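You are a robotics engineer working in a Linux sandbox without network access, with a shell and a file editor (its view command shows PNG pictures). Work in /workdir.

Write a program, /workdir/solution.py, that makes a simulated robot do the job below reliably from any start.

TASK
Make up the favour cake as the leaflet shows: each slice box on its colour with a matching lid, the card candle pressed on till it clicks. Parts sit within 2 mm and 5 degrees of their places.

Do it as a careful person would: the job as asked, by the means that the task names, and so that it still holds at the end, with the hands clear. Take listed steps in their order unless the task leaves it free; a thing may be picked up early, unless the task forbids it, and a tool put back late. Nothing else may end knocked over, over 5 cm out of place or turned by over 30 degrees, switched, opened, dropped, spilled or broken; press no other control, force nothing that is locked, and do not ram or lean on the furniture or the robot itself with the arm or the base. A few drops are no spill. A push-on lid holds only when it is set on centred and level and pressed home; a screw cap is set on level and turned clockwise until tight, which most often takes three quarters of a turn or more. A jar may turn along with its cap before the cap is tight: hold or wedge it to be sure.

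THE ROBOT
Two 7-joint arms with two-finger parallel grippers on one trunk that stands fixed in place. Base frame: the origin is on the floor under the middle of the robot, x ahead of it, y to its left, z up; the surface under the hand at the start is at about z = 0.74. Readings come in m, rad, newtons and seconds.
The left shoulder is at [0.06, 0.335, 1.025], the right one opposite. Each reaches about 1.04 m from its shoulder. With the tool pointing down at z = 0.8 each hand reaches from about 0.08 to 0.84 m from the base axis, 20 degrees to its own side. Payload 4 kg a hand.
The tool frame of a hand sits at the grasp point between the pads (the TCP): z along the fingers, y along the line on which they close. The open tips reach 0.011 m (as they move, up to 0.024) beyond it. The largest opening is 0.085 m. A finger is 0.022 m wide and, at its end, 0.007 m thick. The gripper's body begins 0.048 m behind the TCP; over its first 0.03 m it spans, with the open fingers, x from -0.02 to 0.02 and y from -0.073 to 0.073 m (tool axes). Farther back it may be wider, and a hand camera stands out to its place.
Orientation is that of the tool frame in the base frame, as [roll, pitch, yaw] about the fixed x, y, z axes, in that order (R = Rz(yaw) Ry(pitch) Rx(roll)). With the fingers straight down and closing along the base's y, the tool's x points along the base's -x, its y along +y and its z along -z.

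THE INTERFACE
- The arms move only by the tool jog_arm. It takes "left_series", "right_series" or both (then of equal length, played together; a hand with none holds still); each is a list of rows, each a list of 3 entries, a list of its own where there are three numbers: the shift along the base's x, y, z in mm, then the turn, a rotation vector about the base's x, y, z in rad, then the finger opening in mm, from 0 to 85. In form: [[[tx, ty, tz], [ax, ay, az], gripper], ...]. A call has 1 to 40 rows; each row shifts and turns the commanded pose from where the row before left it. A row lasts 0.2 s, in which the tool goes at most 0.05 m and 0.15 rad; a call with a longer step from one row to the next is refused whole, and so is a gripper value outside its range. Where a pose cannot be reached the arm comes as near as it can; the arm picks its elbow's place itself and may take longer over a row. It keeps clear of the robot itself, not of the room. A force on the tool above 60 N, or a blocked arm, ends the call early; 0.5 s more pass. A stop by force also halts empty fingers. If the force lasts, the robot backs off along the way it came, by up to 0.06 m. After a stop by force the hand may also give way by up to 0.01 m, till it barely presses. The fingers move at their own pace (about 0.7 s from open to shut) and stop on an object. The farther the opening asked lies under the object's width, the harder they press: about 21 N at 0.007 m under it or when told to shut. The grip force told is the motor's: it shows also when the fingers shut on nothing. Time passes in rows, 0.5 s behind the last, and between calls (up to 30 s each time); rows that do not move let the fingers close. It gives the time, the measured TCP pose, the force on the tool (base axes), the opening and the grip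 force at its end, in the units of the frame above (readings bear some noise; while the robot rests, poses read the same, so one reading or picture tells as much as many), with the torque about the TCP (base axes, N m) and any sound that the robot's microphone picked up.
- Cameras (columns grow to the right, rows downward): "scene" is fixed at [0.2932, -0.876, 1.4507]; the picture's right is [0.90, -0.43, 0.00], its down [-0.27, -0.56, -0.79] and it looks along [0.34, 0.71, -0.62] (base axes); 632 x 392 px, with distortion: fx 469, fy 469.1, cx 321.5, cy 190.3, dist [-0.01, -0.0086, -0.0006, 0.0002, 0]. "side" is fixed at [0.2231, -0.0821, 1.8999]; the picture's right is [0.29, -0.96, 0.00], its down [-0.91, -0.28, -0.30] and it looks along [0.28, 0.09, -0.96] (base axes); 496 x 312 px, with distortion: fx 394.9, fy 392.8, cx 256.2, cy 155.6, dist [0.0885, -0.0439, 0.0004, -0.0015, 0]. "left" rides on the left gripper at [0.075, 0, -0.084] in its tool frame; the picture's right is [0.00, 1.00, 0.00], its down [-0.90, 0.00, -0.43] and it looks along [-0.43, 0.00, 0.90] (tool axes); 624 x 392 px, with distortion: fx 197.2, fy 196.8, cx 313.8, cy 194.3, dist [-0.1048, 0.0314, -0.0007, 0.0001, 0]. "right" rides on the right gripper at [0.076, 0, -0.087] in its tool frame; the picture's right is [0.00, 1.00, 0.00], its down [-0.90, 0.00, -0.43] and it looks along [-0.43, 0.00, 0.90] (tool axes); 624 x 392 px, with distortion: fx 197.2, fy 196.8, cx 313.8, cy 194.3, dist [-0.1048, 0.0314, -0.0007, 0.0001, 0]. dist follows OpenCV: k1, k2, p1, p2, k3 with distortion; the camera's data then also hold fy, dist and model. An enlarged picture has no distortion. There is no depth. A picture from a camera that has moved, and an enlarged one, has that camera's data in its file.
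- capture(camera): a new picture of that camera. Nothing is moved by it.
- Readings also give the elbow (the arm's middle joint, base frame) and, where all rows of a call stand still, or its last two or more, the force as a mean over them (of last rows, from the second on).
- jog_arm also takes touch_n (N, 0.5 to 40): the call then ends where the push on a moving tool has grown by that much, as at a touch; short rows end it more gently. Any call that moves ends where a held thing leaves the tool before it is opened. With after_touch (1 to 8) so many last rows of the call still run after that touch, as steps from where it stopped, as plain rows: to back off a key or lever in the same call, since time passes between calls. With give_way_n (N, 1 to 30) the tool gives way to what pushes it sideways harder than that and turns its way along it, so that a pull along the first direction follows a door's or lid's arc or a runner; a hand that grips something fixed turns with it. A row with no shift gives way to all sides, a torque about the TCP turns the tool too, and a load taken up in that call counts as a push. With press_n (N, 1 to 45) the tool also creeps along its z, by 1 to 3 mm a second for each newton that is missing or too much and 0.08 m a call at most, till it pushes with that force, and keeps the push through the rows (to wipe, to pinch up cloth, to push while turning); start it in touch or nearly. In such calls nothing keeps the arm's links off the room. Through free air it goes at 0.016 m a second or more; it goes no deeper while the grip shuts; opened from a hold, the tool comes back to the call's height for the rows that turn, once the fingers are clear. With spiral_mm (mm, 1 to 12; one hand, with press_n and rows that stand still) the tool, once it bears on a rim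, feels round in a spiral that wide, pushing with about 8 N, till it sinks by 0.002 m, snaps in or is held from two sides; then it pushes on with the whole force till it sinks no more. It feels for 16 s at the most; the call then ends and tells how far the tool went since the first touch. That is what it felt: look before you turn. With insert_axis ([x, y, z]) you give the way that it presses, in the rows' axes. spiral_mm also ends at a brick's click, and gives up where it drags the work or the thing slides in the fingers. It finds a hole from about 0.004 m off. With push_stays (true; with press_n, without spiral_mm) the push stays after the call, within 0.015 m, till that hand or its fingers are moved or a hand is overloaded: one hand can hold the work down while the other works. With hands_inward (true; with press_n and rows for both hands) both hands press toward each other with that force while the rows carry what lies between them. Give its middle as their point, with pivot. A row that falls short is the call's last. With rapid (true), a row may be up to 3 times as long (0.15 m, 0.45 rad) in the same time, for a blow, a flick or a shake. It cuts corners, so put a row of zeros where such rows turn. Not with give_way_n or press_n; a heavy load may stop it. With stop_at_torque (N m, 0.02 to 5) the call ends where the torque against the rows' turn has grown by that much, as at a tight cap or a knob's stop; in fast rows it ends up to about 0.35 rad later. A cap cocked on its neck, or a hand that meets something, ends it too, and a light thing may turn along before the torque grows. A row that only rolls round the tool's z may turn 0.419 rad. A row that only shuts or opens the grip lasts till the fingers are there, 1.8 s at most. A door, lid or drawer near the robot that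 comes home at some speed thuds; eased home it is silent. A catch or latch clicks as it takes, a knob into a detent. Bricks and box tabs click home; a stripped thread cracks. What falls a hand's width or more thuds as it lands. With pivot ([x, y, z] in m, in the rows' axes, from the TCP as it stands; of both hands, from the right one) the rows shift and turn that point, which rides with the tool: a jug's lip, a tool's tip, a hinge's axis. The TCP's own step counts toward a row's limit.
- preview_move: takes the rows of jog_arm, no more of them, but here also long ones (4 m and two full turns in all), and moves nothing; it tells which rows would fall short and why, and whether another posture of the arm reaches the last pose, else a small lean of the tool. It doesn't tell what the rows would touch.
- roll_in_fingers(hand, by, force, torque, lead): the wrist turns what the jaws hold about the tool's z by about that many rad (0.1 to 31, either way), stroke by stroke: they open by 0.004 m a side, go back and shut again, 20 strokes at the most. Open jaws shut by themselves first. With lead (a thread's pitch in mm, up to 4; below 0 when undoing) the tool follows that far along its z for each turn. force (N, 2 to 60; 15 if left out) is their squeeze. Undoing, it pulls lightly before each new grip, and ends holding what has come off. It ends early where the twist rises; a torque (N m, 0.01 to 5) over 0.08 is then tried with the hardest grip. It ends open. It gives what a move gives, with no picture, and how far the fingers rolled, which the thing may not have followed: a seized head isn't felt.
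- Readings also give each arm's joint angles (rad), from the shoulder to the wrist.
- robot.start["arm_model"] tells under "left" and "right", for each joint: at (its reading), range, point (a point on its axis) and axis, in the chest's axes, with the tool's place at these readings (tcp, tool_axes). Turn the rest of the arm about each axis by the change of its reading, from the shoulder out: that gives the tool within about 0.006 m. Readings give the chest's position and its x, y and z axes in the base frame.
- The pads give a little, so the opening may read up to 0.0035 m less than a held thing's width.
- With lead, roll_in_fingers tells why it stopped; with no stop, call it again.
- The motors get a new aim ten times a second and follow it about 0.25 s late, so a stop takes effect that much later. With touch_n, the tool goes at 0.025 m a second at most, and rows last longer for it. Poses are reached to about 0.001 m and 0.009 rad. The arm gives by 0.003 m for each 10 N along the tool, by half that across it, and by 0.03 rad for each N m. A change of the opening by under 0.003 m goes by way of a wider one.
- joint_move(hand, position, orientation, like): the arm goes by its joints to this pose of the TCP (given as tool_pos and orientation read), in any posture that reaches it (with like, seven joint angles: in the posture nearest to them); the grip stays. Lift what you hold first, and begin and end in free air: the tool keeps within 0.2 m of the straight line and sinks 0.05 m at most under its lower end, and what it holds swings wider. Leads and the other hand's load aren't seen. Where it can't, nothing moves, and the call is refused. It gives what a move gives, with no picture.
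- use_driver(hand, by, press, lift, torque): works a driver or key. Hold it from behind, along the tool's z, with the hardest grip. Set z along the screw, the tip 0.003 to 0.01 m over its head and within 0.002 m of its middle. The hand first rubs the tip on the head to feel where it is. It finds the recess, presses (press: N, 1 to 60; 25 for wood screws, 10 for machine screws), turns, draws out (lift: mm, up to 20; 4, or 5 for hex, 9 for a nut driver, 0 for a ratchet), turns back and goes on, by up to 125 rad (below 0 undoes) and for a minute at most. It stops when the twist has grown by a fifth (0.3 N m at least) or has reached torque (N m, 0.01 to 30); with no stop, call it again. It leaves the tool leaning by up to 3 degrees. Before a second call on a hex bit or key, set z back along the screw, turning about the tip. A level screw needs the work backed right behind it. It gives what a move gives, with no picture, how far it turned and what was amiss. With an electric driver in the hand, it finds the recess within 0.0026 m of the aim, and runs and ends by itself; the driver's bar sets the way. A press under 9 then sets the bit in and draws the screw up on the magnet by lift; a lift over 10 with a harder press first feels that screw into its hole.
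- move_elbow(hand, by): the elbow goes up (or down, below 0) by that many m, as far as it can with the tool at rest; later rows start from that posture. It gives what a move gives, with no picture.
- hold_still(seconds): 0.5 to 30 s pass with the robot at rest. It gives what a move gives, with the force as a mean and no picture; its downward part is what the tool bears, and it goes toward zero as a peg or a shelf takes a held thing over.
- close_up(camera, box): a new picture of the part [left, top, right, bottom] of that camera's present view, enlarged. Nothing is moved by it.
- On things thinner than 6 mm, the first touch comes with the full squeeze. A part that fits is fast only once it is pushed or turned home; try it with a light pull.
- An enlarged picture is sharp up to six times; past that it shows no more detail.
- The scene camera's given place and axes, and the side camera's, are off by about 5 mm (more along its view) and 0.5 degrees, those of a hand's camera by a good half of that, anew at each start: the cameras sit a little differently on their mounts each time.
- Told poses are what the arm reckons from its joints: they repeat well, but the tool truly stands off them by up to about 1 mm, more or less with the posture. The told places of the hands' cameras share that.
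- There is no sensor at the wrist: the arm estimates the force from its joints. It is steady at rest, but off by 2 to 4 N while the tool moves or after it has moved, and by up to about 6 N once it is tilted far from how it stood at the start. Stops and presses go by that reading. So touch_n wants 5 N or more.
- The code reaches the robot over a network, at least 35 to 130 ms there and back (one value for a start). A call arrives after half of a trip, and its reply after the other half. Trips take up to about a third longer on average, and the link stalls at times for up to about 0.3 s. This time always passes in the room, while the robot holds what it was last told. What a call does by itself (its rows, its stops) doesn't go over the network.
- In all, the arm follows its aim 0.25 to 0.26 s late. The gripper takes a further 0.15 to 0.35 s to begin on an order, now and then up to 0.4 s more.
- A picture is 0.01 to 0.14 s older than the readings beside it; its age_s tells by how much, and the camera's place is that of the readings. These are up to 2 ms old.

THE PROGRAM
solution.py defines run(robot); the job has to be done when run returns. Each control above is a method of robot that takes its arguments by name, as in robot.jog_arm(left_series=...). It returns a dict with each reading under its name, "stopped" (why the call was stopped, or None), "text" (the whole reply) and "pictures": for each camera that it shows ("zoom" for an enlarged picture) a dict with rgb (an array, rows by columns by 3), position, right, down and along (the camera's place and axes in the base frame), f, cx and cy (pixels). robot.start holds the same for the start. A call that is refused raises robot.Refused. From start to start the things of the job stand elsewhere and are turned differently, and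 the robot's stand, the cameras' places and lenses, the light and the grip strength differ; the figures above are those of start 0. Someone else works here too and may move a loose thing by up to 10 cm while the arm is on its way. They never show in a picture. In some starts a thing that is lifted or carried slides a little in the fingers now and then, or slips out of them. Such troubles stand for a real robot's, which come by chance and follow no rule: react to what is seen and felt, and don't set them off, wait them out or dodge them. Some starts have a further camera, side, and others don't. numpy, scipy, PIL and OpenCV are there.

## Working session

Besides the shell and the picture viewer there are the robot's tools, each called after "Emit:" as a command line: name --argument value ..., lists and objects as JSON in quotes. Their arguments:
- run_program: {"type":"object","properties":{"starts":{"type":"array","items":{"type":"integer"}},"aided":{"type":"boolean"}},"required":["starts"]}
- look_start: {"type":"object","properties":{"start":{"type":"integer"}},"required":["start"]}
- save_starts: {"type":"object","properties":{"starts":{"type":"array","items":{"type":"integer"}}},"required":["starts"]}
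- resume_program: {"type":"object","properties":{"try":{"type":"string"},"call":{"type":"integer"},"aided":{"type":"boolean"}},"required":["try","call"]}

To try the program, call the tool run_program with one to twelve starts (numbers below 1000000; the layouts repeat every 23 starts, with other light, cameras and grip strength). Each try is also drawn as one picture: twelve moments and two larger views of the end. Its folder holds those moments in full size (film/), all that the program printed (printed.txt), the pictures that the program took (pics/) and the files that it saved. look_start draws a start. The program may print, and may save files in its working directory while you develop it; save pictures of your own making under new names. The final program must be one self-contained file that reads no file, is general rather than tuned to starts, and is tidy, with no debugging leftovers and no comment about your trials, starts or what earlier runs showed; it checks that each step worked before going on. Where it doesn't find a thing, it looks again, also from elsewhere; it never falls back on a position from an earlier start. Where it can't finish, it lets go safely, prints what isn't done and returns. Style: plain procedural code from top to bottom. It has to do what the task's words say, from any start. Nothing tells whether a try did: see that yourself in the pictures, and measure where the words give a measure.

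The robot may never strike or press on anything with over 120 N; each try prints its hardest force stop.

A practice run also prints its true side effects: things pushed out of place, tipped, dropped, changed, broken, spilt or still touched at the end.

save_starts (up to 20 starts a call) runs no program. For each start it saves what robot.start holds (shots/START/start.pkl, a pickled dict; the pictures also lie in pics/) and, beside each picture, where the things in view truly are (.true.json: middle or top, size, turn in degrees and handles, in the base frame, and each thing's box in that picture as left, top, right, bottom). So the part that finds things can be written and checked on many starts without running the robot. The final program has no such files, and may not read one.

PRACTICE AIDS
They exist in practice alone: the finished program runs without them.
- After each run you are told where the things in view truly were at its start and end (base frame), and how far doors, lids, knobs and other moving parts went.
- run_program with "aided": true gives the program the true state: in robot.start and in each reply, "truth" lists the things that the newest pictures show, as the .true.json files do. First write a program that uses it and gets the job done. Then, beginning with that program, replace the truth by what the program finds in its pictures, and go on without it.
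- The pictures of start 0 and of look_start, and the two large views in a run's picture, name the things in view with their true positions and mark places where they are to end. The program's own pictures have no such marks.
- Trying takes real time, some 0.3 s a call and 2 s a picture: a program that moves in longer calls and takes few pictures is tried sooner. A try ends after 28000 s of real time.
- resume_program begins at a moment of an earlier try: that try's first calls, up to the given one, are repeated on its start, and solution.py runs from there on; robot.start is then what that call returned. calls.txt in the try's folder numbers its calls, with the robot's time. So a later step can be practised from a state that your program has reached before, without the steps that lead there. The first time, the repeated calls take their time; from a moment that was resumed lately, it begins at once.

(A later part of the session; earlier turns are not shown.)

View /workdir/runs/031_start3026/pics/325_zoom.png

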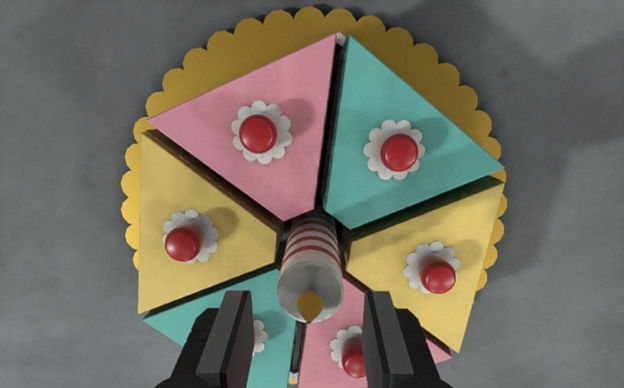

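```bash
cd /workdir && sed -n 1,620p solution.py
```

```text
"""Make up the favour cake: six slice boxes, their six lids, then the candle.

Things are located by fitting the edges of their known shapes to enlarged
pictures of the hand cameras. A part and its place are measured in one and the
same picture before the part goes in, and again after it has been let go.
A part that has been moved or has slipped is sought again and taken as it lies.

Lengths are in mm, angles in rad, and a pose is a 4 x 4 matrix. A thing is a
dict of kind, colour and pose; all that is known so far is kept in the dict world.
"""
from functools import cache

import cv2
import numpy as np
from numpy.linalg import inv, norm
from scipy.optimize import least_squares
from scipy.spatial import ConvexHull
from scipy.spatial.transform import Rotation

TABLE = 740.0
UP = np.array([0.0, 0.0, 1.0])
SIXTH = np.pi / 3

SIDE = {"left": 1, "right": -1}
SHOULDER = {hand: np.array([60.0, 330.0 * side, 1025.0]) for hand, side in SIDE.items()}
UPPER_ARM, FOREARM, WRIST_TO_TCP, TCP_TO_TIP = 421.0, 314.3, 309.5, 24.0
FULL_REACH = 723.0  # from shoulder to wrist
ARM_GIVE = 0.5  # the hand yields this far outward as it presses a part down

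HUES = {"pink": (350, 28), "yellow": (47, 22), "teal": (172, 24)}  # middle, half width (deg)
PARTS = {(kind, colour): 2 for kind in ("box", "lid") for colour in HUES} | {("candle", None): 1}
HELD_WIDTH = {"box": 2.4, "lid": 14.0, "candle": 22.0}
PLUG, PLATE, KNOB_X = 7.0, 11.0, 7.0  # a lid: top of its plug and plate, place of its knob
SLICE_CENTRE = np.array([5.8, 0.0, 0.0])  # equally far from a slice's sides and back
CANDLE_BANDS = 20.0 + 12.0 * np.arange(5)
PEG_FOOT = {"block": 8.0, "board": 16.0}  # the height at which the candle stands on these

# How far a first guess at a pose may be off: three shifts and three turns.
LEVEL = (2.5, 2.5, 1.5, 0.01, 0.01, 0.05)
ASKEW = (3, 3, 5, 0.09, 0.09, 0.05)
ROUGH = (5, 5, 7, 0.012, 0.012, 0.05)

REGRIP_COST = 4.0  # of a stop on the table, against the costs of awkward grasps


# ---------------------------------------------------------------- poses

def frame(position=(0, 0, 0), turn=(0, 0, 0)):
    pose = np.eye(4)
    pose[:3, :3] = Rotation.from_rotvec(turn).as_matrix()
    pose[:3, 3] = position
    return pose


def frame_from_axes(position, y, z):
    pose = frame(position)
    z = unit(z)
    x = unit(np.cross(y, z))
    pose[:3, :3] = np.column_stack([x, np.cross(z, x), z])
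    return pose


def unit(vector):
    return np.asarray(vector) / norm(vector, axis=-1, keepdims=True)


def moved(pose, points):
    return np.asarray(points) @ pose[:3, :3].T + pose[:3, 3]


def raised(pose, height):
    return frame(UP * height) @ pose


def motion_in(axes, step):
    """The motion that shifts by step[:3] and turns by step[3:] in these axes."""
    return axes @ frame(step[:3], step[3:]) @ inv(axes)


def step_between(start, end):
    turn = Rotation.from_matrix(end[:3, :3] @ start[:3, :3].T).as_rotvec()
    return np.r_[end[:3, 3] - start[:3, 3], turn]


def distance_between(start, end):
    return norm(end[:3, 3] - start[:3, 3])


def partway(start, end, share):
    return motion_in(frame(start[:3, 3]), share * step_between(start, end)) @ start


def yaw_of(pose):
    return np.arctan2(pose[1, 0], pose[0, 0])


def on_table(x, y, yaw):
    return frame((x, y, TABLE), UP * yaw)


# ---------------------------------------------------------------- shapes

def wedge(inset):
    """Outline of a slice about its middle; x runs from the blunt tip to the back."""
    x = (29.2 - inset) * np.array([-1, 1, 1, -1])
    return np.column_stack([x, (x + 40.9 - 2 * inset) * np.tan(SIXTH / 2) * [-1, -1, 1, 1]])


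def polygon(radius, corners):
    angles = (np.arange(corners) + 0.5) * 2 * np.pi / corners
    return radius * np.column_stack([np.cos(angles), np.sin(angles)])


def hexagon(apothem):
    return polygon(apothem / np.cos(SIXTH / 2), 6)


def rectangle(x0, x1, y0, y1):
    return np.array([(x0, y0), (x1, y0), (x1, y1), (x0, y1)], float)


def at_height(outline, z):
    return np.column_stack([outline, np.full(len(outline), float(z))])


def solid(*corner_sets):
    """A convex body, with its corners and its face planes."""
    corners = np.vstack(corner_sets)
    hull = ConvexHull(corners)
    return {"corners": corners[hull.vertices], "planes": np.unique(hull.equations.round(5), axis=0)}


def prism(outline, low, high):
    return solid(at_height(outline, low), at_height(outline, high))


def walls(outer, inner, low, high):
    return [prism(np.vstack([outer[[i - 1, i]], inner[[i - 1, i]]]), low, high)
            for i in range(len(outer))]


def loops(outline, *heights):
    return [at_height(outline[[i - 1, i]], z) for z in heights for i in range(len(outline))]


def skin(solids, spacing=9.0):
    """Points spread over the surfaces of the solids, with all their corners."""
    points = []
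    for body in solids:
        for triangle in body["corners"][ConvexHull(body["corners"]).simplices]:
            n = int(norm(triangle - np.roll(triangle, 1, 0), axis=1).max() / spacing) + 1
            mix = [(i, j, n - i - j) for i in range(n + 1) for j in range(n + 1 - i)]
            points.append(np.array(mix) @ triangle / n)
    points = np.vstack(points)
    keep = np.unique(np.round(points / spacing), axis=0, return_index=True)[1]
    return np.vstack([points[keep]] + [body["corners"] for body in solids])


def shape(solids, lines=(), spacing=3.0, column=None):
    """A thing's bodies, and its edges as rows of point and direction.

    column (x, radius, low, high) is an upright cylinder: its outline depends on the view.
    """
    edges = []
    for a, b in lines:
        count = max(1, int(norm(b - a) / spacing))
        edges += [np.r_[a + (b - a) * (i + 0.5) / count, unit(b - a)] for i in range(count)]
    return {"solids": solids, "hull": solid(*[body["corners"] for body in solids]),
            "skin": skin(solids), "edges": np.array(edges), "column": column}


def box_shape():
    outer, inner = wedge(0), wedge(HELD_WIDTH["box"])
    uprights = [np.array([(x, y, 0), (x, y, 45)]) for x, y in outer]
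    stripes = [at_height([(29.2, -36), (29.2, 36)], z) for z in (16, 20, 30, 34)]
    lines = loops(outer, 0, 45) + loops(inner, 3, 45) + uprights + stripes
    return shape(walls(outer, inner, 0, 45) + [prism(outer, 0, 3)], lines, 2.5)


def lid_shape():
    plug, plate, knob = wedge(3.1), wedge(0), polygon(7, 12) + (KNOB_X, 0)
    dome = at_height(polygon(2.5, 6) + (KNOB_X, 0), 27.5)
    solids = [prism(plug, 0, PLUG), prism(plate, PLUG, PLATE),
              solid(at_height(knob, PLATE), at_height(knob, 23.6), dome)]
    lines = loops(plate, PLUG, PLATE) + loops(plug, 0)
    lines += loops(polygon(7.25, 20) + (KNOB_X, 0), 23.9)
    for angle in (np.arange(10) + 0.5) * np.pi / 5:
        scallop = moved(frame((KNOB_X, 0, 0), UP * angle), at_height(polygon(3.25, 10) + (9, 0), 0))
        lines += loops(np.roll(scallop[:, :2], 1, 0), 12.2)[:3]
    return shape(solids, lines, 2.5, (KNOB_X, 7, 15, 23))


def candle_shape():
    flame = solid(at_height(polygon(3.8, 8), 94), [85 * UP, 105 * UP])
    rings = loops(polygon(11, 32), 0, *CANDLE_BANDS, *(CANDLE_BANDS + 5))
    rings += loops(polygon(11, 48), 85) + loops(polygon(4, 16), 94)
    return shape([prism(polygon(10.8, 24), 0, 85), flame], rings, column=(0, 11, 2, 84))


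def board_shape():
    outer, inner, hub = hexagon(79.5), hexagon(75.5), hexagon(15.5)
    solids = [prism(polygon(104, 24), 0, 6), prism(hub, 6, 16), prism(polygon(4, 8), 16, 28)]
    lines = loops(outer, 6, 20) + loops(inner, 6, 20) + loops(hub, 16)
    for k in range(6):
        rib = moved(frame(turn=UP * (k + 0.5) * SIXTH), at_height(rectangle(18, 86, -1.5, 1.5), 0))
        patch = moved(frame(turn=UP * k * SIXTH), at_height(wedge(4.2) + (45.5, 0), 0))
        solids.append(prism(rib[:, :2], 6, 16))
        lines += loops(rib[:, :2], 6, 16)[1::2] + loops(patch[:, :2], 6.3)
    return shape(solids + walls(outer, inner, 6, 20), lines, 4.0)


def finger_solids(opening):
    """Pads, fingers and links in the tool frame, at this opening."""
    half, knuckle = opening / 2, 65 + opening / 9
    tip = TCP_TO_TIP - 57.2 + np.sqrt(57.2 ** 2 - (half - 5) ** 2)
    sections = [[(11, half, half + 7, tip), (11, half, half + 7, tip - 38)],
                [(8, half, half + 13, tip - 7), (8, half, half + 16, tip - 42)],
                [(14, half, half + 33, tip - 42), (14, 45, knuckle, tip - 86)],
                [(14, 0, knuckle, tip - 86), (20, 0, knuckle, -95)],
                [(20, half, half + 14, tip - 44), (20, 0, 28, -75)]]
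    return [solid(*[at_height(rectangle(-x, x, side * y0, side * y1), z) for x, y0, y1, z in ends])
            for ends in sections for side in (-1, 1)]


SHAPES = {
    "box": box_shape(), "lid": lid_shape(), "candle": candle_shape(), "board": board_shape(),
    "block": shape([prism(polygon(32, 12), 0, 8), prism(polygon(4, 8), 8, 20)]),
    "leaflet": shape([solid(at_height(rectangle(0, 193, -210, 210), 0),
                            at_height(rectangle(135, 193, -210, 210), 265))]),
}
HAND_BODY = skin([prism(polygon(47, 12), -350, -72), prism(rectangle(-60, 106, -26, 26), -125, -72),
                  prism(rectangle(0, 88, -50, 50), -170, -120)], 14.0)


# ---------------------------------------------------------------- pictures

def camera_pose(picture):
    return frame_from_axes(np.array(picture["position"]) * 1000, picture["down"], picture["along"])


def lens_matrix(picture):
    return np.array([(picture["f"], 0, picture["cx"]),
                     (0, picture.get("fy", picture["f"]), picture["cy"]), (0, 0, 1)])


def make_view(picture, pose, grey):
    """A picture without distortion or colour cast, with the pose of its camera."""
    lens, rgb = lens_matrix(picture), np.ascontiguousarray(picture["rgb"], np.uint8)
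    if picture.get("dist") is not None:
        rgb = cv2.undistort(rgb, lens, np.array(picture["dist"], float))
    rgb = rgb.astype(np.float32)
    smooth = cv2.GaussianBlur(np.sqrt(rgb + 8), (0, 0), 0.8)
    slopes = [cv2.Scharr(smooth, cv2.CV_32F, dx, 1 - dx, scale=1 / 32) for dx in (1, 0)]
    grain = max(np.median(norm(slopes[0], axis=2)), 0.015)
    return {"rgb": rgb / np.float32(grey), "size": np.array(rgb.shape[1::-1]), "slopes": slopes,
            "grain": grain, "lens": lens, "pose": pose, "fingers": []}


def project(view, points):
    seen = moved(inv(view["pose"]), points) @ view["lens"].T
    return seen[..., :2] / np.maximum(seen[..., 2:], 1e-3)


def magnification(view, points):
    """Pixels to the mm at these points."""
    return view["lens"][0, 0] / max(1.0, np.median(moved(inv(view["pose"]), points)[..., 2]))


def onto_plane(view, pixels, z):
    """Where the rays through these pixels come down to the height z."""
    pixels = np.asarray(pixels, float)
    rays = np.concatenate([pixels, np.ones_like(pixels[..., :1])], -1)
    rays = rays @ (view["pose"][:3, :3] @ inv(view["lens"])).T
    eye = view["pose"][:3, 3]
    return eye + rays * (z - eye[2]) / np.minimum(rays[..., 2:], -1e-3)


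def middle_of(view):
    return onto_plane(view, view["size"] / 2, TABLE + 30)


def in_picture(view, pixels):
    return ((pixels >= 3) & (pixels <= view["size"] - 4)).all(-1)


def sample(image, pixels):
    """Interpolated values of an image at an array of pixels."""
    flat = pixels.reshape(-1, 2).astype(np.float32)
    grid = np.pad(flat, ((0, -len(flat) % 1024), (0, 0))).reshape(-1, 1024, 2)
    values = cv2.remap(image.astype(np.float32), grid, None, cv2.INTER_LINEAR)
    values = values.reshape((-1,) + image.shape[2:])[:len(flat)]
    return values.reshape(pixels.shape[:-1] + image.shape[2:])


def placed(solids, pose, margin):
    """Face planes in the base frame of solids at this pose, grown by the margin."""
    return [body["planes"] @ inv(pose) - (0, 0, 0, margin) for body in solids]


def bodies(things, margin):
    return [planes for thing in things
            for planes in placed(SHAPES[thing["kind"]]["solids"], thing["pose"], margin)]


def hidden(view, points, blockers):
    """Which points lie behind the fingers or behind any of the blockers."""
    covered = np.zeros(len(points), bool)
    for planes in blockers + view["fingers"]:
        here = points @ planes[:, :3].T + planes[:, 3]
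        eye = planes @ view["pose"][:, 3]
        crossing = here / (here - eye + 1e-9)
        enter = np.where(here > 0, np.where(eye > 0, 2, crossing), 0).max(1)
        leave = np.where((here <= 0) & (eye > 0), crossing, 1).min(1)
        covered |= enter < leave
    return covered


def colour_masks(view):
    blurred = cv2.GaussianBlur(view["rgb"], (0, 0), 0.7)
    hue, saturation, value = cv2.split(cv2.cvtColor(blurred, cv2.COLOR_RGB2HSV))
    vivid = (saturation > 0.2) & (saturation * value > 12)
    return {name: vivid & (abs((hue - middle + 180) % 360 - 180) < width)
            for name, (middle, width) in HUES.items()}


def table_grey(view):
    """The colour cast of a camera, from the grey table under it."""
    x, y = np.mgrid[380:800:6, -350:350:6]
    points = at_height(np.column_stack([x.ravel(), y.ravel()]), TABLE)
    pixels = project(view, points)
    colours = sample(view["rgb"], pixels[in_picture(view, pixels) & ~hidden(view, points, [])]) + 1
    return np.median(colours / colours.mean(1, keepdims=True), axis=0)


# ---------------------------------------------------------------- fitting shapes to edges

def visible_edges(view, things, others):
    """Points and directions, in the base frame, of the edges that the camera can see."""
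    points, directions = [], []
    for thing in things:
        edges, column = SHAPES[thing["kind"]]["edges"], SHAPES[thing["kind"]]["column"]
        if column:
            x, radius, low, high = column
            eye = moved(inv(thing["pose"]), view["pose"][:3, 3]) - (x, 0, 0)
            flank = np.arccos(radius / max(radius, norm(eye[:2])))
            sides = [(x + radius * np.cos(angle), radius * np.sin(angle), z, 0, 0, 1)
                     for angle in np.arctan2(eye[1], eye[0]) + np.array([-flank, flank])
                     for z in np.arange(low, high, 2.0)]
            edges = np.vstack([edges, sides])
        points.append(moved(thing["pose"], edges[:, :3]))
        directions.append(edges[:, 3:] @ thing["pose"][:3, :3].T)
    points, directions = np.vstack(points), np.vstack(directions)
    end_on = abs((unit(points - view["pose"][:3, 3]) * directions).sum(1)) > 0.95
    covered = hidden(view, points, bodies(things, -0.05) + bodies(others, 1.0))
    seen = np.flatnonzero(in_picture(view, project(view, points)) & ~end_on & ~covered)
    seen = seen[::len(seen) // 700 + 1]
    return points[seen], directions[seen]


def nearby_edges(view, pixels, normals, reach):
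    """Offsets and weights of the picture's strongest edges along each normal."""
    along = normals[:, ::-1] * (1, -1)
    offsets = np.arange(-reach, reach + 1)
    grid = (pixels[:, None, None] + offsets[:, None, None] * normals[:, None, None]
            + np.arange(-3, 4, 1.5)[:, None] * along[:, None, None])
    slopes = np.stack([sample(image, grid).mean(2) for image in view["slopes"]], -1)
    across = norm(np.einsum("nkcd,nd->nkc", slopes, normals), axis=2)
    askew = norm(np.einsum("nkcd,nd->nkc", slopes, along), axis=2)[:, 1:-1]
    before, peak, after, grain = across[:, :-2], across[:, 1:-1], across[:, 2:], view["grain"]
    is_edge = (peak > before) & (peak >= after) & (askew < 0.5 * peak) & (peak > 1.5 * grain)
    weights = is_edge * peak ** 2 / (peak ** 2 + (2.5 * grain) ** 2)
    places = offsets[1:-1] + 0.5 * (after - before) / np.maximum(2 * peak - before - after, 1e-6)
    best = np.argsort(-weights, axis=1)[:, :3 + reach // 10]
    return np.take_along_axis(places * is_edge, best, 1), np.take_along_axis(weights, best, 1)


def fair_shares(pixels, normals, width):
    """Weights that count model edges which fall on one line of the picture only once."""
    gaps = (pixels[None] - pixels[:, None]) / width
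    across = np.einsum("ijd,id->ij", gaps, normals)
    crowd = (np.exp(-across ** 2 - (gaps ** 2).sum(2) / 25) * (normals @ normals.T) ** 4).sum(1)
    return 1 / crowd / np.mean(1 / crowd)


def climb(steps, jacobian, places, weights, prior, spread, widths):
    """Improve many pose steps at once, each toward the edges nearest to it; give the best."""
    products = (jacobian[:, :, None] * jacobian[:, None, :]).reshape(len(jacobian), 36)
    rows = np.arange(len(jacobian))
    for width in widths:
        misses = (steps @ jacobian.T)[:, :, None] - places
        support = weights / (1 + (misses / width) ** 2) ** 2
        nearest, support = places[rows, support.argmax(2)], support.max(2)
        trust = support / (2 * width) ** 2
        normal = (trust @ products).reshape(-1, 6, 6) + np.diag(spread ** -2.0)
        pull = (trust * nearest) @ jacobian + prior / spread ** 2
        steps = np.linalg.solve(normal, pull[:, :, None])[:, :, 0]
    merit = support.mean(1) - 0.003 * (((steps - prior) / spread) ** 2).sum(1)
    return steps[merit.argmax()]


def fit(view, things, others, spread, axes=None):
    """Fit things, as one rigid body, to the picture.

    spread is the expected error of their pose: three shifts and three turns in these axes.
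    Returns the motion to where they are seen, and the share of their edges found there.
    """
    spread = np.array(spread, float)
    axes = frame(things[0]["pose"][:3, 3]) if axes is None else axes
    random = np.random.default_rng(0)
    total = np.zeros(6)
    for scale, count in ((1.0, 240), (0.5, 100), (0.2, 30), (0.0, 1)):
        motion = motion_in(axes, total)
        trial = [dict(thing, pose=motion @ thing["pose"]) for thing in things]
        points, directions = visible_edges(view, trial, others)
        if len(points) < 30:
            return np.eye(4), 0.0
        pixels = project(view, points)
        normals = unit(project(view, points + 0.1 * directions) - pixels)[:, ::-1] * (1, -1)
        nudged = [project(view, moved(motion_in(axes, total + step) @ inv(motion), points))
                  for step in 1e-4 * np.eye(6)]
        jacobian = ((np.array(nudged) - pixels) * normals).sum(2).T / 1e-4
        swing = scale * np.median(norm(jacobian * spread, axis=1))
        places, weights = nearby_edges(view, pixels, normals, int(min(3 * swing, 90)) + 5)
        line_width = max(1.5, 1.2 * magnification(view, points))
        weights *= fair_shares(pixels, normals, line_width)[:, None]
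        steps = random.normal(size=(count, 6)) * np.linspace(0, 1.6 * scale * spread, count)
        widths = np.r_[np.geomspace(max(swing / 2, 1.5), 1.5, 7), 1.5, 1.5]
        step = climb(steps, jacobian, places, weights, -total, spread, widths)
        total += step
    found = weights * (abs((jacobian @ step)[:, None] - places) < 1.3)
    return motion_in(axes, total), found.max(1).mean()


# ---------------------------------------------------------------- finding things

def guess_board(view):
    """The middle of the board, from its golden rim, and its turn, from the coloured patches."""
    x, y = np.mgrid[200:1000:2, -500:500:2]
    pixels = project(view, np.stack([x, y, np.full(x.shape, TABLE + 6)], -1))
    maps = {name: sample(mask, pixels) for name, mask in colour_masks(view).items()}
    patches = maps["pink"] + maps["teal"]
    radius = 2 * np.hypot(*np.mgrid[-62:63, -62:63])
    rim, beyond, inside = [np.float32((radius > a) & (radius < b))
                           for a, b in ((88, 103), (107, 122), (25, 70))]
    merit = cv2.filter2D(maps["yellow"], -1, rim / rim.sum() - beyond / beyond.sum())
    merit += np.minimum(cv2.filter2D(patches, -1, inside / inside.sum()), 0.25)
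    best = np.unravel_index(merit.argmax(), merit.shape)
    spokes = (x - x[best]) + 1j * (y - y[best])
    rosette = patches * (abs(spokes) > 30) * (abs(spokes) < 68) * np.exp(6j * np.angle(spokes))
    return on_table(x[best], y[best], np.angle(rosette.sum()) / 6) if merit[best] > 0.5 else None


def patch_colours(view, board):
    """The colour of each of the board's six pockets."""
    masks = colour_masks(view)
    spots = at_height(np.vstack([wedge(inset) for inset in (9, 12, 15, 18)]) + (45.5, 0), 6)
    pockets = [project(view, moved(board @ frame(turn=UP * k * SIXTH), spots)) for k in range(6)]
    return [max(masks, key=lambda name: sample(masks[name], pixels).sum()) for pixels in pockets]


def find_leaflet(views):
    """The pose of the leaflet's foot: a pale sloping sheet against a darker room."""
    width, height = np.linspace(-200, 200, 21), np.linspace(20, 280, 12)
    outline = np.vstack([np.column_stack([0 * width, width])]
                        + [np.column_stack([height, 0 * height + y]) for y in (-210, 210)])
    inward = np.repeat([(1, 0), (0, 1), (0, -1)], [21, 12, 12], axis=0)
    sheet = np.array([unit((135.0, 0, 265.0)), (0, 1, 0)])
    best = np.array([860.0, 0.0, 0.0])
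    for span, grid, band in (((170, 300, 0.3), (35, 41, 11), 12), ((12, 18, 0.06), (9, 9, 9), 5)):
        axes = [middle + np.linspace(-s, s, n) for middle, s, n in zip(best, span, grid)]
        shifts = np.stack(np.meshgrid(axes[0], axes[1], [0], indexing="ij"), -1).reshape(-1, 3)
        probes = np.stack([outline + band * inward, outline - band * inward]) @ sheet
        merit = np.zeros((len(shifts), len(axes[2])))
        for view in views:
            paper = cv2.morphologyEx(view["rgb"].min(2), cv2.MORPH_CLOSE, np.ones((3, 3)))
            paleness = np.log(np.maximum(paper, 0.8 * np.median(paper) + 1))
            for k, yaw in enumerate(axes[2]):
                pixels = project(view, moved(on_table(0, 0, yaw), probes) + shifts[:, None, None])
                pale = sample(paleness, pixels)
                contrast = np.clip(pale[:, 0] - pale[:, 1], -0.4, 0.4) / 0.4
                merit[:, k] += (contrast * in_picture(view, pixels).all(1)).mean(1) / len(views)
        place, k = np.unravel_index(merit.argmax(), merit.shape)
        best = np.r_[shifts[place, :2], axes[2][k]]
    return on_table(*best) if merit.max() > 0.3 else None


def strange_blobs(view, known):
    """Coloured blobs of about a part's size that no known thing accounts for."""
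    blockers = [planes for thing in known for planes in placed(
        [SHAPES[thing["kind"]]["hull"]], thing["pose"], 10 if thing["kind"] == "leaflet" else 4)]
    blobs = []
    for colour, mask in colour_masks(view).items():
        behind = hidden(view, onto_plane(view, np.column_stack([columns, rows]), TABLE), blockers)
        mask[rows[behind], columns[behind]] = False
        mask = cv2.morphologyEx(np.uint8(mask), cv2.MORPH_CLOSE, np.ones((5, 5), np.uint8))
        for contour in cv2.findContours(mask, cv2.RETR_EXTERNAL, cv2.CHAIN_APPROX_SIMPLE)[0]:
            outline = cv2.convexHull(contour)[:, 0].astype(float)
            flat = np.float32(onto_plane(view, outline, TABLE + 20)[:, :2])
            (x, y), sides, _ = cv2.minAreaRect(flat)
            if 14 < min(sides) and 25 < max(sides) < 190 and 200 < x < 1060 and abs(y) < 680:
                blobs.append({"colour": colour, "outline": outline,
                              "middle": np.array([x, y, TABLE + 20])})
    return blobs


def resting_on(kind, down):
    """A part on the plane z = 0, with this direction of its own pointing down."""
    x = unit(np.cross((0, 1, 0), -np.array(down)))
    pose = inv(frame_from_axes((0, 0, 0), np.cross(-np.array(down), x), -np.array(down)))
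    corners = moved(pose, SHAPES[kind]["hull"]["corners"])
    return frame(-np.r_[(corners.min(0) + corners.max(0))[:2] / 2, corners[:, 2].min()]) @ pose


def resting_poses(kind):
    """The ways in which a part can come to lie, upright first."""
    sides = at_height(-polygon(1, 3), 0)
    downs = {"box": [UP, *sides], "lid": [*(sides + 1.3 * UP), *(sides - 0.5 * UP)],
             "candle": sides[:1]}
    return [resting_on(kind, down) for down in (-UP, *downs[kind])]


def guess_from_outline(view, blob, kind):
    """Misfit and pose of the turn of an upright part whose outline is most like the blob's."""
    compass = polygon(1, 48)
    extent = (blob["outline"] @ compass.T).max(0)
    poses = np.array([on_table(*blob["middle"][:2], yaw) for yaw in np.arange(0, 2 * np.pi, 0.07)])
    corners = SHAPES[kind]["hull"]["corners"]
    for _ in range(4):
        points = corners @ poses[:, :3, :3].transpose(0, 2, 1) + poses[:, None, :3, 3]
        misfit = extent - (project(view, points) @ compass.T).max(1)
        middles = points.mean(1)
        wanted = project(view, middles) + misfit @ compass / 24
        poses[:, :3, 3] += onto_plane(view, wanted, middles[0, 2]) - middles
    misfit = abs(misfit).mean(1) / (extent + np.roll(extent, 24)).mean()
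    return misfit.min(), poses[misfit.argmin()]


def candle_at(pose):
    return {"kind": "candle", "colour": None, "pose": pose}


def guess_standing_candle(view, near):
    """Where five red bands stand over one another above the peg block, if anywhere."""
    red = colour_masks(view)["pink"]
    x, y = np.mgrid[-110:110:1.5, -110:110:1.5]
    feet = at_height(np.column_stack([x.ravel(), y.ravel()]) + near[:2], TABLE + PEG_FOOT["block"])
    front = unit((view["pose"][:3, 3] - feet) * (1, 1, 0))
    heights = np.r_[CANDLE_BANDS + 2.5, CANDLE_BANDS - 3.5, 77]
    merit = 0
    for angle in (-0.7, 0, 0.7):
        surface = feet + 11 * moved(frame(turn=UP * angle), front)
        redness = sample(red, project(view, surface[:, None] + heights[:, None] * UP))
        merit = merit + (redness[:, :5].mean(1) - redness[:, 5:].mean(1)) / 3
    return [candle_at(frame(feet[merit.argmax()]))] if merit.max() > 0.5 else []


def strange_edges(view, colour, known):
    """For 12 directions, each pixel's distance to an edge of this colour that nothing explains."""
    across, down = [slope / view["grain"] for slope in view["slopes"]]
    edges = cv2.Canny(np.int16(20 * across), np.int16(20 * down), 40, 80, L2gradient=True)
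    edges &= cv2.dilate(np.uint8(colour_masks(view)[colour]), np.ones((7, 7), np.uint8))
    normals = np.angle(((across + 1j * down) ** 2).sum(2))
    for thing in known:
        if len(SHAPES[thing["kind"]]["edges"]):
            points, directions = visible_edges(view, [thing], [t for t in known if t is not thing])
            dashes = project(view, np.stack([points - 2 * directions, points + 2 * directions], 1))
            cv2.polylines(edges, list(np.int32(dashes.round())), False, 0, 3)
    return np.array([cv2.distanceTransform(
        np.uint8((edges == 0) | (np.cos(normals - k * np.pi / 6) > -0.85)), cv2.DIST_L2, 3)
        for k in range(12)])


def top_edges(kind, rest):
    """Short stretches, as pairs of points, of the edges that show from anywhere above a part."""
    part = {"kind": kind, "pose": rest}
    view = {"pose": frame(500 * UP, (np.pi, 0, 0)), "size": np.array([9, 9]), "fingers": [],
            "lens": lens_matrix({"f": 1, "cx": 4, "cy": 4})}
    points, directions = visible_edges(view, [part], [])
    covered = [hidden(dict(view, pose=frame(eye)), points, bodies([part], -0.5))
               for eye in at_height(polygon(130, 5), 500)]
    stretches = np.stack([points, points + directions], 1)[~np.any(covered, axis=0)]
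    return stretches[np.linspace(0, len(stretches) - 1, 48).astype(int)]


def guess_from_edges(view, distances, kind, rest):
    """Merits and poses, best first, of a part that lies about as at rest, maybe on other things.

    A state is the pixel of the part's middle, its height, its two tilts and its yaw.
    """
    random, stretches = np.random.default_rng(0), top_edges(kind, rest)
    middle = stretches.mean((0, 1))
    size, scale = view["size"], magnification(view, middle_of(view))

    def poses_of(states):
        tilts, yaws = [Rotation.from_rotvec(states[:, 3:] * axes) for axes in (1 - UP, UP)]
        return onto_plane(view, states[:, :2], TABLE + states[:, 2:3]), tilts * yaws

    def merits(states, width):
        places, turns = poses_of(states)
        points = (stretches.reshape(-1, 3) - middle) @ turns.as_matrix().transpose(0, 2, 1)
        pixels = project(view, points + places[:, None])
        ways = np.rint(np.angle((pixels[:, 1::2] - pixels[:, ::2]) @ (1, 1j)) * 12 / np.pi)
        columns, rows = np.clip(pixels[:, ::2].round(), 0, size - 1).astype(int).T
        misses = distances[ways.T.astype(int) % 12, rows, columns]
        return np.mean(1 / (1 + (misses / width) ** 2), 0)

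    states = random.uniform((0, 0, 0, -0.4, -0.4, 0), (*size, 60, 0.4, 0.4, 2 * np.pi), (24000, 6))
    states[::2, 2:5] *= 0.1
    states[:, 2] += middle[2]
    states = states[np.argsort(-merits(states, 5 * scale))[:150]]
    for width in np.geomspace(5, 1, 12):
        jitter = random.normal(size=(24, len(states), 6)) * np.linspace(0, width, 24)[:, None, None]
        trials = states + jitter * (scale, scale, 2.5, 0.04, 0.04, 0.03)
        merit = merits(trials.reshape(-1, 6), width * scale).reshape(24, -1)
        states = trials[merit.argmax(0), np.arange(len(states))]
    places, turns = poses_of(states)
    return [(merit[:, i].max(), frame(places[i], turns[i].as_rotvec()) @ frame(-middle) @ rest)
            for i in np.argsort(-merit.max(0), kind="stable")]
```

```bash
cd /workdir && sed -n 620,1150p solution.py
```

```text
def lookalikes(part):
    """The part in all the poses that are easily taken for one another.

    A slice is nearly a regular triangle; the bands of a lying candle repeat, and run either way.
    """
    if part["kind"] != "candle":
        swaps = [motion_in(frame(SLICE_CENTRE), np.r_[0, 0, 0, UP * k * SIXTH]) for k in (0, 2, -2)]
    elif part["pose"][2, 2] < 0.9:
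        swaps = [motion_in(frame(46.5 * UP), np.r_[UP * shift, turn, 0, 0])
                 for shift in (0, -12, 12) for turn in (0, np.pi)]
    else:
        swaps = [np.eye(4)]
    return [dict(part, pose=part["pose"] @ swap) for swap in swaps]


def likeliest(view, guesses, known, *spreads):
    """Of these guesses at a part, the one that explains most edges once fitted, or None."""
    best, most = None, 0.0
    for spread in spreads:
        for guess in guesses:
            motion, share = fit(view, [guess], known, spread)
            if share > 0.6:
                part = dict(guess, pose=motion @ guess["pose"])
                points = visible_edges(view, [part], known)[0]
                cells = project(view, points) // (3 * magnification(view, part["pose"][:3, 3]))
                evidence = (share - 0.5) * len(np.unique(cells, axis=0))
                if evidence > most:
                    best, most = part, evidence
        most *= 1.1
    return best


def in_full_view(view, part):
    points = moved(part["pose"], SHAPES[part["kind"]]["skin"])
    return (in_picture(view, project(view, points)) & ~hidden(view, points, [])).mean() > 0.85


def recognise_upright(view, blob, known):
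    """The upright box or lid that a blob shows, or None."""
    ranked = [(*guess_from_outline(view, blob, kind), kind) for kind in ("box", "lid")]
    guesses = [guess for misfit, pose, kind in ranked if misfit < 0.06
               for guess in lookalikes({"kind": kind, "colour": blob["colour"], "pose": pose})]
    part = likeliest(view, guesses, known, LEVEL)
    return part if part and in_full_view(view, part) else None


def recognise_fallen(view, kind, colour, known):
    """A part of this kind and colour in the view, however it has come to lie, or None."""
    distances = strange_edges(view, colour or "pink", known)
    ranked = []
    for rest in resting_poses(kind):
        places = []
        for merit, pose in guess_from_edges(view, distances, kind, rest):
            place = moved(pose, (6, 0, 10))
            if merit > 0.3 and all(norm(place - other) > 15 for other in places):
                places.append(place)
                ranked.append((merit - 0.05 * len(places), pose))
    guesses = [guess for _, pose in sorted(ranked, key=lambda g: -g[0])[:6]
               for guess in lookalikes({"kind": kind, "colour": colour, "pose": pose})]
    if kind == "candle":
        guesses += guess_standing_candle(view, middle_of(view))
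        guesses += [candle_at(raised(thing["pose"], PEG_FOOT[thing["kind"]]))
                    for thing in known if thing["kind"] in PEG_FOOT]
    return likeliest(view, guesses, known, ASKEW)


# ---------------------------------------------------------------- reach and clearance

def tool_pose(reading, hand):
    turn = Rotation.from_euler("xyz", reading[hand + "_orientation"]).as_rotvec()
    return frame(np.array(reading[hand + "_tool_pos"]) * 1000, turn)


def arm_line(hand, poses):
    """Length and direction of the line from shoulder to wrist, and the way up from it."""
    line = poses[..., :3, 3] - WRIST_TO_TCP * poses[..., :3, 2] - SHOULDER[hand]
    way = unit(line)
    return norm(line, axis=-1), way, unit(UP - way * way[..., 2:])


def strain(hand, poses):
    """How near to its limits the arm is at these poses, elbow up; over 100 is out of reach."""
    length, way, upward = arm_line(hand, poses)
    bend = np.arccos(np.clip((length ** 2 + FOREARM ** 2 - UPPER_ARM ** 2)
                             / (2 * length * FOREARM), -1, 1))[..., None]
    forearm = np.einsum("...i,...ij->...j", way * np.cos(bend) - upward * np.sin(bend),
                        poses[..., :3, :3])
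    pitch = np.arccos(np.clip(forearm[..., 2], -1, 1))
    roll = abs(np.arctan2(forearm[..., 1], forearm[..., 0]))
    excess = np.maximum([1 + (length - FULL_REACH) / 33, (360 - length) / 80, (roll - 1.9) / 0.7,
                         (pitch - 1.55) / 0.35, (0.55 - pitch) / 0.3], 0)
    return (excess ** 2).sum(0) + 100 * (excess.max(0) > 1)


def hand_skin(opening):
    return np.vstack([skin(finger_solids(opening)), HAND_BODY])


def clearance(points, things):
    """The least room between the points and the table or the things."""
    room = points[:, 2].min() - TABLE
    for thing in things:
        form = SHAPES[thing["kind"]]
        local, corners = moved(inv(thing["pose"]), points), form["hull"]["corners"]
        local = local[((local > corners.min(0) - 40) & (local < corners.max(0) + 40)).all(1)]
        doubt = {"leaflet": 12, "candle": 3}.get(thing["kind"], 0)
        for body in form["solids"] if len(local) else []:
            planes = body["planes"]
            room = min(room, (local @ planes[:, :3].T + planes[:, 3]).max(1).min() - doubt)
    return room


def besides(world, *excluded):
    return [thing for thing in world["things"] if not any(thing is other for other in excluded)]


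# ---------------------------------------------------------------- moving

def stance_of(hand, pose):
    """A pose as wrist x and y, TCP height, lean and roll: a line between two stays in reach."""
    wrist = pose[:3, 3] - WRIST_TO_TCP * pose[:3, 2]
    outward = (wrist - SHOULDER[hand]) * (1, 1, 0)
    roll = np.arctan2(outward @ pose[:3, 1], outward @ pose[:3, 0])
    return np.r_[wrist[:2], pose[2, 3], pose[:2, 2], roll]


def pose_of(hand, stance):
    z = np.r_[stance[3:5], -np.sqrt(1 - stance[3:5] @ stance[3:5])]
    across = unit(np.cross(z, np.r_[stance[:2] - SHOULDER[hand][:2], 0]))
    y = np.cos(stance[5]) * across + np.sin(stance[5]) * np.cross(across, z)
    return frame_from_axes(np.r_[stance[:2] + WRIST_TO_TCP * z[:2], stance[2]], y, z)


def stance_now(world, hand):
    stance = stance_of(hand, world["tool"][hand])
    last_joint = -SIDE[hand] * world["reading"][hand + "_joint angles"][6]
    stance[5] += 2 * np.pi * round((last_joint - stance[5]) / (2 * np.pi))
    return stance


def stance_above(hand, stance, height):
    """The stance raised to this height, and drawn in where the arm would not reach that far."""
    above = np.r_[stance[:2], max(stance[2], height), stance[3:]]
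    length, way, _ = arm_line(hand, pose_of(hand, above))
    excess = length - max(FULL_REACH, arm_line(hand, pose_of(hand, stance))[0])
    above[:2] -= max(0.0, excess) * way[:2] / (way[:2] @ way[:2])
    return above


def sweep(hand, start, end, pace):
    """Poses, one for each row, that ease from one stance to another."""
    coarse = [pose_of(hand, stance) for stance in np.linspace(start, end, 9)]
    steps = np.array([step_between(a, b) for a, b in zip(coarse, coarse[1:])])
    shift, turn = norm(steps[:, :3], axis=1).max(), norm(steps[:, 3:], axis=1).max()
    rows = len(steps) * max(shift / pace, turn / 0.135)
    shares = np.cumsum(np.r_[0.5, np.ones(int(rows)), 0.5, 0.15])
    return [pose_of(hand, start + (end - start) * t) for t in shares / shares[-1] if rows > 0.02]


def note(world, reading):
    world["reading"] = reading
    world["tool"] = {hand: tool_pose(reading, hand) for hand in SIDE}
    if world["held"] and world["held"]["kind"] == "candle" and "heard: snap" in reading["text"]:
        world["clicked"] = True
    return reading


def play(world, hand, poses, **options):
    """Run through poses, one a row. Returns whether nothing stopped the hand on its way.

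    Rows count from the commanded pose, which is followed here and drawn toward the measured one.
    """
    previous = [world["commanded"][hand]] + poses[:-1]
    steps = [step_between(a, b) for a, b in zip(previous, poses)]
    rows = [[step[:3].tolist(), step[3:].tolist(), world["opening"][hand]] for step in steps]
    for first in range(0, len(rows), 40):
        series = {hand + "_series": rows[first:first + 40]}
        reading = note(world, world["robot"].jog_arm(**series, **options))
        if reading["stopped"] or hand + " hand out of reach" in reading["text"]:
            world["commanded"][hand] = world["tool"][hand]
            return False
    world["commanded"][hand] = partway(poses[-1], world["tool"][hand], 0.3)
    return True


def straight(world, hand, goal, pace=25.0, **options):
    start = world["commanded"][hand]
    step = step_between(start, goal)
    rows = int(max(norm(step[:3]) / pace, norm(step[3:]) / 0.1)) + 1
    poses = [partway(start, goal, (i + 1) / rows) for i in range(rows)]
    arrived = play(world, hand, poses + [goal], **options)
    if not arrived and "on the row's line" in world["reading"]["text"]:
        gone, way = step_between(start, world["tool"][hand])[:3], step[:3]
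        world["commanded"][hand] = partway(start, goal, gone @ way / max(way @ way, 1))
    return arrived


def set_opening(world, hand, opening):
    world["opening"][hand] = opening
    play(world, hand, [world["commanded"][hand]])


def width_of(world, hand):
    return world["reading"][hand + "_width"] * 1000


def lift_elbow(world, hand):
    """Bring a sagging elbow back up, to the posture that reach is planned for."""
    _, way, upward = arm_line(hand, world["tool"][hand])
    elbow = np.array(world["reading"][hand + "_elbow"]) * 1000 - SHOULDER[hand]
    elbow -= way * (way @ elbow)
    rise = norm(elbow) * upward[2] - elbow[2]
    if unit(elbow) @ upward < np.cos(0.45) and rise > 5:
        note(world, world["robot"].move_elbow(hand=hand, by=float(np.clip(rise, 10, 250)) / 1000))


def plan_route(world, hand, goal, points):
    """Up, across and down to the goal, clear of everything known and of anything box-high."""
    start, end = stance_now(world, hand), stance_of(hand, goal)
    things = besides(world, world["held"])
    pace = 30.0 if world["held"] else 45.0

    def room(poses):
        return min([clearance(moved(pose, points), things) for pose in poses], default=np.inf)

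    at_ends = room([world["tool"][hand], goal])
    least = min(5.0, at_ends / 2, at_ends - 1)
    for height in min(start[2], end[2]) + np.r_[0:120:15, 120:300:30]:
        first, last = [stance_above(hand, stance, height) for stance in (start, end)]
        drawn_in = [np.r_[min(s[0], 480.0), s[1:3], 0, 0, s[5]] for s in (first, last)]
        for stops in [[first, last]] + [[first, *drawn_in, last]] * int(height > TABLE + 200):
            across = [pose for a, b in zip(stops, stops[1:]) for pose in sweep(hand, a, b, pace)]
            low = min([moved(pose, points)[:, 2].min() for pose in across], default=np.inf)
            up, down = sweep(hand, start, first, pace), sweep(hand, last, end, pace)
            if low > TABLE + 54 and room(across) > 12 and room(up + down) > least:
                return up + across + down + [goal]
    raise RuntimeError("no free way for the %s hand" % hand)


def carried_skin(world, hand):
    """Points all over the hand and what it holds, in the tool frame."""
    points = hand_skin(max(width_of(world, hand), world["opening"][hand]))
    if world["held"]:
        points = np.vstack([points, moved(world["in_hand"], SHAPES[world["held"]["kind"]]["skin"])])
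    return points


def travel(world, hand, goal, opening=None):
    """Take the hand, with what it holds, through free air to the goal."""
    if world["active"] not in (None, hand):
        park(world, world["active"])
    world["active"] = hand
    if opening is not None:
        world["opening"][hand] = opening
    points = carried_skin(world, hand)
    for _ in range(4):
        arrived = play(world, hand, plan_route(world, hand, goal, points))
        check_held(world, hand)
        lift_elbow(world, hand)
        if arrived:
            return
    raise RuntimeError("the %s hand did not get where it was sent" % hand)


def park(world, hand):
    roll = np.clip(stance_now(world, hand)[5], -1.5, 1.5)
    travel(world, hand, pose_of(hand, np.array([380, 560 * SIDE[hand], TABLE + 300, 0, 0, roll])))
    world["active"] = None


def check_held(world, hand):
    """Keep track of the held part, and notice when it has left the fingers."""
    part = world["held"]
    if part:
        part["pose"] = world["tool"][hand] @ world["in_hand"]
        if width_of(world, hand) < 0.4 * HELD_WIDTH[part["kind"]]:
            forget(world, part)
            straight(world, hand, raised(world["tool"][hand], 40))
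            raise RuntimeError("the %s slipped out of the fingers" % name_of(part))


def forget(world, part):
    world.update(things=besides(world, part), held=None, last_seen=part["pose"][:3, 3])


def name_of(part):
    return "candle" if part["kind"] == "candle" else part["colour"] + " " + part["kind"]


# ---------------------------------------------------------------- looking

def look(world, hand, points=None):
    """A view from the hand's camera, enlarged round these points if there are any."""
    camera = world["cameras"][hand]
    pose = world["tool"][hand] @ camera["mount"] @ camera["error"]
    if points is None:
        picture = world["robot"].capture(camera=hand)["pictures"][hand]
    else:
        seen = moved(inv(pose), points)
        slopes = np.clip(seen / np.maximum(seen[:, 2:], 1.0), -1.7, 1.7)
        pixels, _ = cv2.projectPoints(slopes, np.zeros(3), np.zeros(3),
                                      camera["lens"], camera["dist"])
        low = np.clip(pixels.min((0, 1)), 0, camera["size"] - 40)
        high = np.clip(pixels.max((0, 1)), low + 40, camera["size"])
        box = [int(value) for value in (*low, *high)]
        picture = world["robot"].close_up(camera=hand, box=box)["pictures"]["zoom"]
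    view = make_view(picture, pose, camera["grey"])
    view["fingers"] = placed(finger_solids(width_of(world, hand)), world["tool"][hand], 1.0)
    return view


def around(middle, radius):
    """Points that frame what lies on the table within this radius."""
    ring = polygon(radius, 12) + middle[:2]
    return np.vstack([at_height(ring, TABLE), at_height(ring, TABLE + 30)])


def corners_of(things, margin=0.0):
    corners = np.vstack([moved(thing["pose"], SHAPES[thing["kind"]]["hull"]["corners"])
                         for thing in things])
    return np.vstack([corners + margin * way for way in np.vstack([np.eye(3), -np.eye(3)])])


def go_to_see(world, hand, point, distance, roll=None, sight=(-0.3, 0.0, 1.0)):
    """Bring the empty hand to where its camera has the point along this line of sight."""
    outward = unit((point - SHOULDER[hand])[:2])
    roll = stance_now(world, hand)[5] if roll is None else roll
    target = world["cameras"][hand]["mount"][:3, 3] + distance * unit(sight)
    options = []
    for lean in np.arange(0, 0.55, 0.06):
        for turn in np.arange(-2.4, 2.5, 0.3):
            pose = pose_of(hand, np.r_[point, lean * outward, turn])
            pose[:3, 3] += point - moved(pose, target)
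            options.append((strain(hand, pose) + 3 * lean + abs(turn - roll), pose))
    points = hand_skin(85)
    for cost, pose in sorted(options, key=lambda option: option[0]):
        if cost < 100 and clearance(moved(pose, points), world["things"]) > 20:
            return travel(world, hand, pose, 85)
    raise RuntimeError("the %s hand has no view of %s" % (hand, point.round()))


def overview(world, hand, x, y, roll):
    """A wide view from high up; y and roll count toward the hand's own side."""
    place = np.array([x, y * SIDE[hand]])
    outward, leans = unit(place - SHOULDER[hand][:2]), np.arange(0, 0.4, 0.03)
    poses = np.array([pose_of(hand, np.r_[place - 400 * lean * outward, TABLE + 290, lean * outward,
                                          roll * SIDE[hand]]) for lean in leans])
    travel(world, hand, poses[np.argmin(strain(hand, poses) + 3 * leans)], 85)
    return look(world, hand)


def cake(world):
    return [world["board"]] + [thing for thing in world["things"] if thing.get("seat")]


def refit(world, view, things, spread, least, axes=None):
    """Move things to where this view shows them, seeking ever wider. Returns whether it does."""
    best = None
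    for scale in (1, 2.5, 5):
        motion, share = fit(view, things, besides(world, *things), scale * np.array(spread), axes)
        if share > least:
            best, least = motion, share + 0.05
        if least > 0.8:
            break
    if best is not None:
        for thing in things:
            thing["pose"] = best @ thing["pose"]
    return best is not None


def find_board(world):
    """Find the board, and the leaflet that the hands must keep clear of."""
    views = []
    for hand in ("right", "left"):
        for x, y, roll in ((580, 130, -1.6), (600, -100, 1.6), (500, 0, 0.0), (640, 220, -1.6)):
            views.append(overview(world, hand, x, y, roll))
            board = {"kind": "board", "pose": guess_board(views[-1])}
            if world["board"] is None and board["pose"] is not None:
                close = look(world, hand, corners_of([board], 15))
                if refit(world, close, [board], ROUGH, 0.6):
                    colours = patch_colours(close, board["pose"])
                    if sorted(colours) == sorted(2 * list(HUES)):
                        world.update(board=board, colours=colours, things=[board])
            leaflet = find_leaflet(views) if world["board"] and len(views) > 1 else None
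            if leaflet is not None:
                world["things"].append({"kind": "leaflet", "pose": leaflet})
                return
    raise RuntimeError("the %s was not found" % ("leaflet" if world["board"] else "cake board"))


def look_at_cake(world, hand):
    """A view in which the cake has been measured anew, even if it has been shifted."""
    board = world["board"]
    for _ in range(2):
        view = look(world, hand, corners_of(cake(world), 10))
        if refit(world, view, cake(world), ROUGH, 0.6):
            return view
        guess = guess_board(look(world, hand))
        if guess is not None:
            turn = SIXTH * round((yaw_of(board["pose"]) - yaw_of(guess)) / SIXTH)
            motion = guess @ frame(turn=UP * turn) @ inv(board["pose"])
            for thing in cake(world):
                thing["pose"] = motion @ thing["pose"]
    raise RuntimeError("the board cannot be made out")


def calibrate(world, hand):
    """Measure how the camera really sits on the hand, from views of the board all round."""
    board, camera = world["board"], world["cameras"][hand]
    sightings = []
    way = np.copysign(1, stance_now(world, hand)[5])
    for roll, aside, distance in ((2.3, 0.3, 290), (0.8, -0.3, 270),
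                                  (-0.8, 0.3, 270), (-2.3, -0.3, 290)):
        go_to_see(world, hand, board["pose"][:3, 3], distance, way * roll, (-0.3, aside, 1))
        view = look_at_cake(world, hand)
        sightings.append((world["tool"][hand] @ camera["mount"], inv(view["pose"]) @ board["pose"]))

    def misfit(values):
        error, level = frame(values[:3], values[3:6]), on_table(*values[6:])
        steps = [step_between(level, told @ error @ seen) for told, seen in sightings]
        return np.r_[np.ravel(steps / np.repeat([0.4, 0.002], 3)),
                     values[:6] / (3, 3, 7, 0.006, 0.006, 0.006)]

    start = np.r_[np.zeros(6), board["pose"][:2, 3], yaw_of(board["pose"])]
    result = least_squares(misfit, start, x_scale="jac")
    if abs(result.fun).max() > 6:
        raise RuntimeError("the views of the board do not agree")
    camera.update(error=frame(result.x[:3], result.x[3:6]), calibrated=True)
    board["pose"] = on_table(*result.x[6:])


def missing(world):
    """Kind and colour of the parts whose places are not known."""
    known = [(thing["kind"], thing.get("colour")) for thing in world["things"]]
    return [name for name, number in PARTS.items() if known.count(name) < number]


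def find_upright(world, view, middle):
    """Record the parts that stand upright about the middle of an enlarged view."""
    if ("candle", None) in missing(world):
        candle = likeliest(view, guess_standing_candle(view, middle), world["things"], LEVEL)
        if candle and in_full_view(view, candle):
            block = {"kind": "block", "pose": raised(candle["pose"], -PEG_FOOT["block"])}
            world["things"] += [candle, block]
    for blob in strange_blobs(view, world["things"]):
        if norm(blob["middle"] - middle) < 45:
            part = recognise_upright(view, blob, world["things"])
            world["things"] += [part] if part else []


def find_fallen(world, hand, view):
    """Record the missing parts that an enlarged view shows, however they lie."""
    for kind, colour in missing(world):
        part = recognise_fallen(view, kind, colour, world["things"])
        if part:
            close = look(world, hand, corners_of([part], 15))
            again = recognise_fallen(close, kind, colour, world["things"])
            guesses = lookalikes(part) + (lookalikes(again) if again else [])
            part = likeliest(close, guesses, world["things"], ASKEW)
        if part and in_full_view(close, part):
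            if abs(clearance(moved(part["pose"], SHAPES[kind]["skin"]), world["things"])) < 9:
                world["things"].append(part)


def scan(world, hand, view):
    """Enlarge each unexplained blob of a wide view, and record the parts that they show."""
    tried = []
    for _ in range(12):
        colours = [colour or "pink" for _, colour in missing(world)]
        middles = [blob["middle"] for blob in strange_blobs(view, world["things"])
                   if (blob["colour"] in colours or ("candle", None) in missing(world))
                   and norm((blob["middle"] - view["pose"][:3, 3])[:2]) < 470
                   and all(norm(blob["middle"] - middle) > 25 for middle in tried)]
        if not middles:
            return
        middle = min(middles, key=lambda point: norm(point - view["pose"][:3, 3]))
        tried.append(middle)
        close = look(world, hand, np.vstack([around(middle, 65), middle + 70 * UP]))
        if world["last_seen"] is not None:
            find_fallen(world, hand, close)
        find_upright(world, close, middle)


# ---------------------------------------------------------------- planning a transfer

def grasps_from_above(kind):
    """Tool poses in a part's frame, with their costs.

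    A box is pinched by one wall, a lid is taken by its knob, the candle near its top.
    """
    if kind == "box":
        outline = at_height(wedge(HELD_WIDTH["box"] / 2), 0)
        sides = zip(outline, outline[1:], (0.45, 0.5, 0.55), (0.6, 0.0, 0.6))
        holds = [(a + (b - a) * share, sign * unit(b - a), cost)
                 for a, b, share, cost in sides for sign in (-1, 1)]
    else:
        middle = np.array([KNOB_X if kind == "lid" else 0.0, 0, 0])
        holds = [(middle, way, 0.0) for way in at_height(polygon(1, 24), 0)]
    grasps = []
    for middle, way, cost in holds:
        for lean in np.radians(np.r_[-52:53:4, (-90, -75, 75, 90) * (kind == "candle")]):
            rise, z = 11 * abs(np.sin(lean)), way * np.sin(lean) - UP * np.cos(lean)
            if kind == "box":
                depth = 25 - 7 * abs(lean)
                tips = [way * depth * np.tan(lean) / 2 + UP * (45 - depth + rise)]
            elif kind == "lid":
                shift = np.sign(lean) * 11 * (np.cos(lean) - 1 + abs(lean))
                tips = [way * shift + UP * (PLATE + 2.5 + rise)]
            else:
                shallow = (7.5 - 11 * np.cos(lean)) / max(0.5, abs(np.sin(lean)))
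                tips = [UP * 69 + 16 * z] + [UP * 60 + shallow * z] * int(abs(lean) > 0.75)
            for rank, tip in enumerate(tips):
                pose = frame_from_axes(middle + tip - TCP_TO_TIP * z, np.cross(UP, way), z)
                grasps.append((pose, cost + rank + 1.5 * abs(lean) + 3 * min(lean ** 2, 0.8)))
    return grasps


def grasps_on_side():
    """A box that lies on its side can be taken from rim to floor."""
    grasps = []
    for ridge in at_height(polygon(1, 3), 0):
        for lean in np.radians(np.arange(-30, 31, 10)):
            z = moved(frame(turn=UP * lean), -ridge)
            grasps += [(frame_from_axes(SLICE_CENTRE + 24 * ridge, sign * UP, z), 1 + abs(lean))
                       for sign in (-1, 1)]
    return grasps


def grasps_from_below(depth, slants):
```

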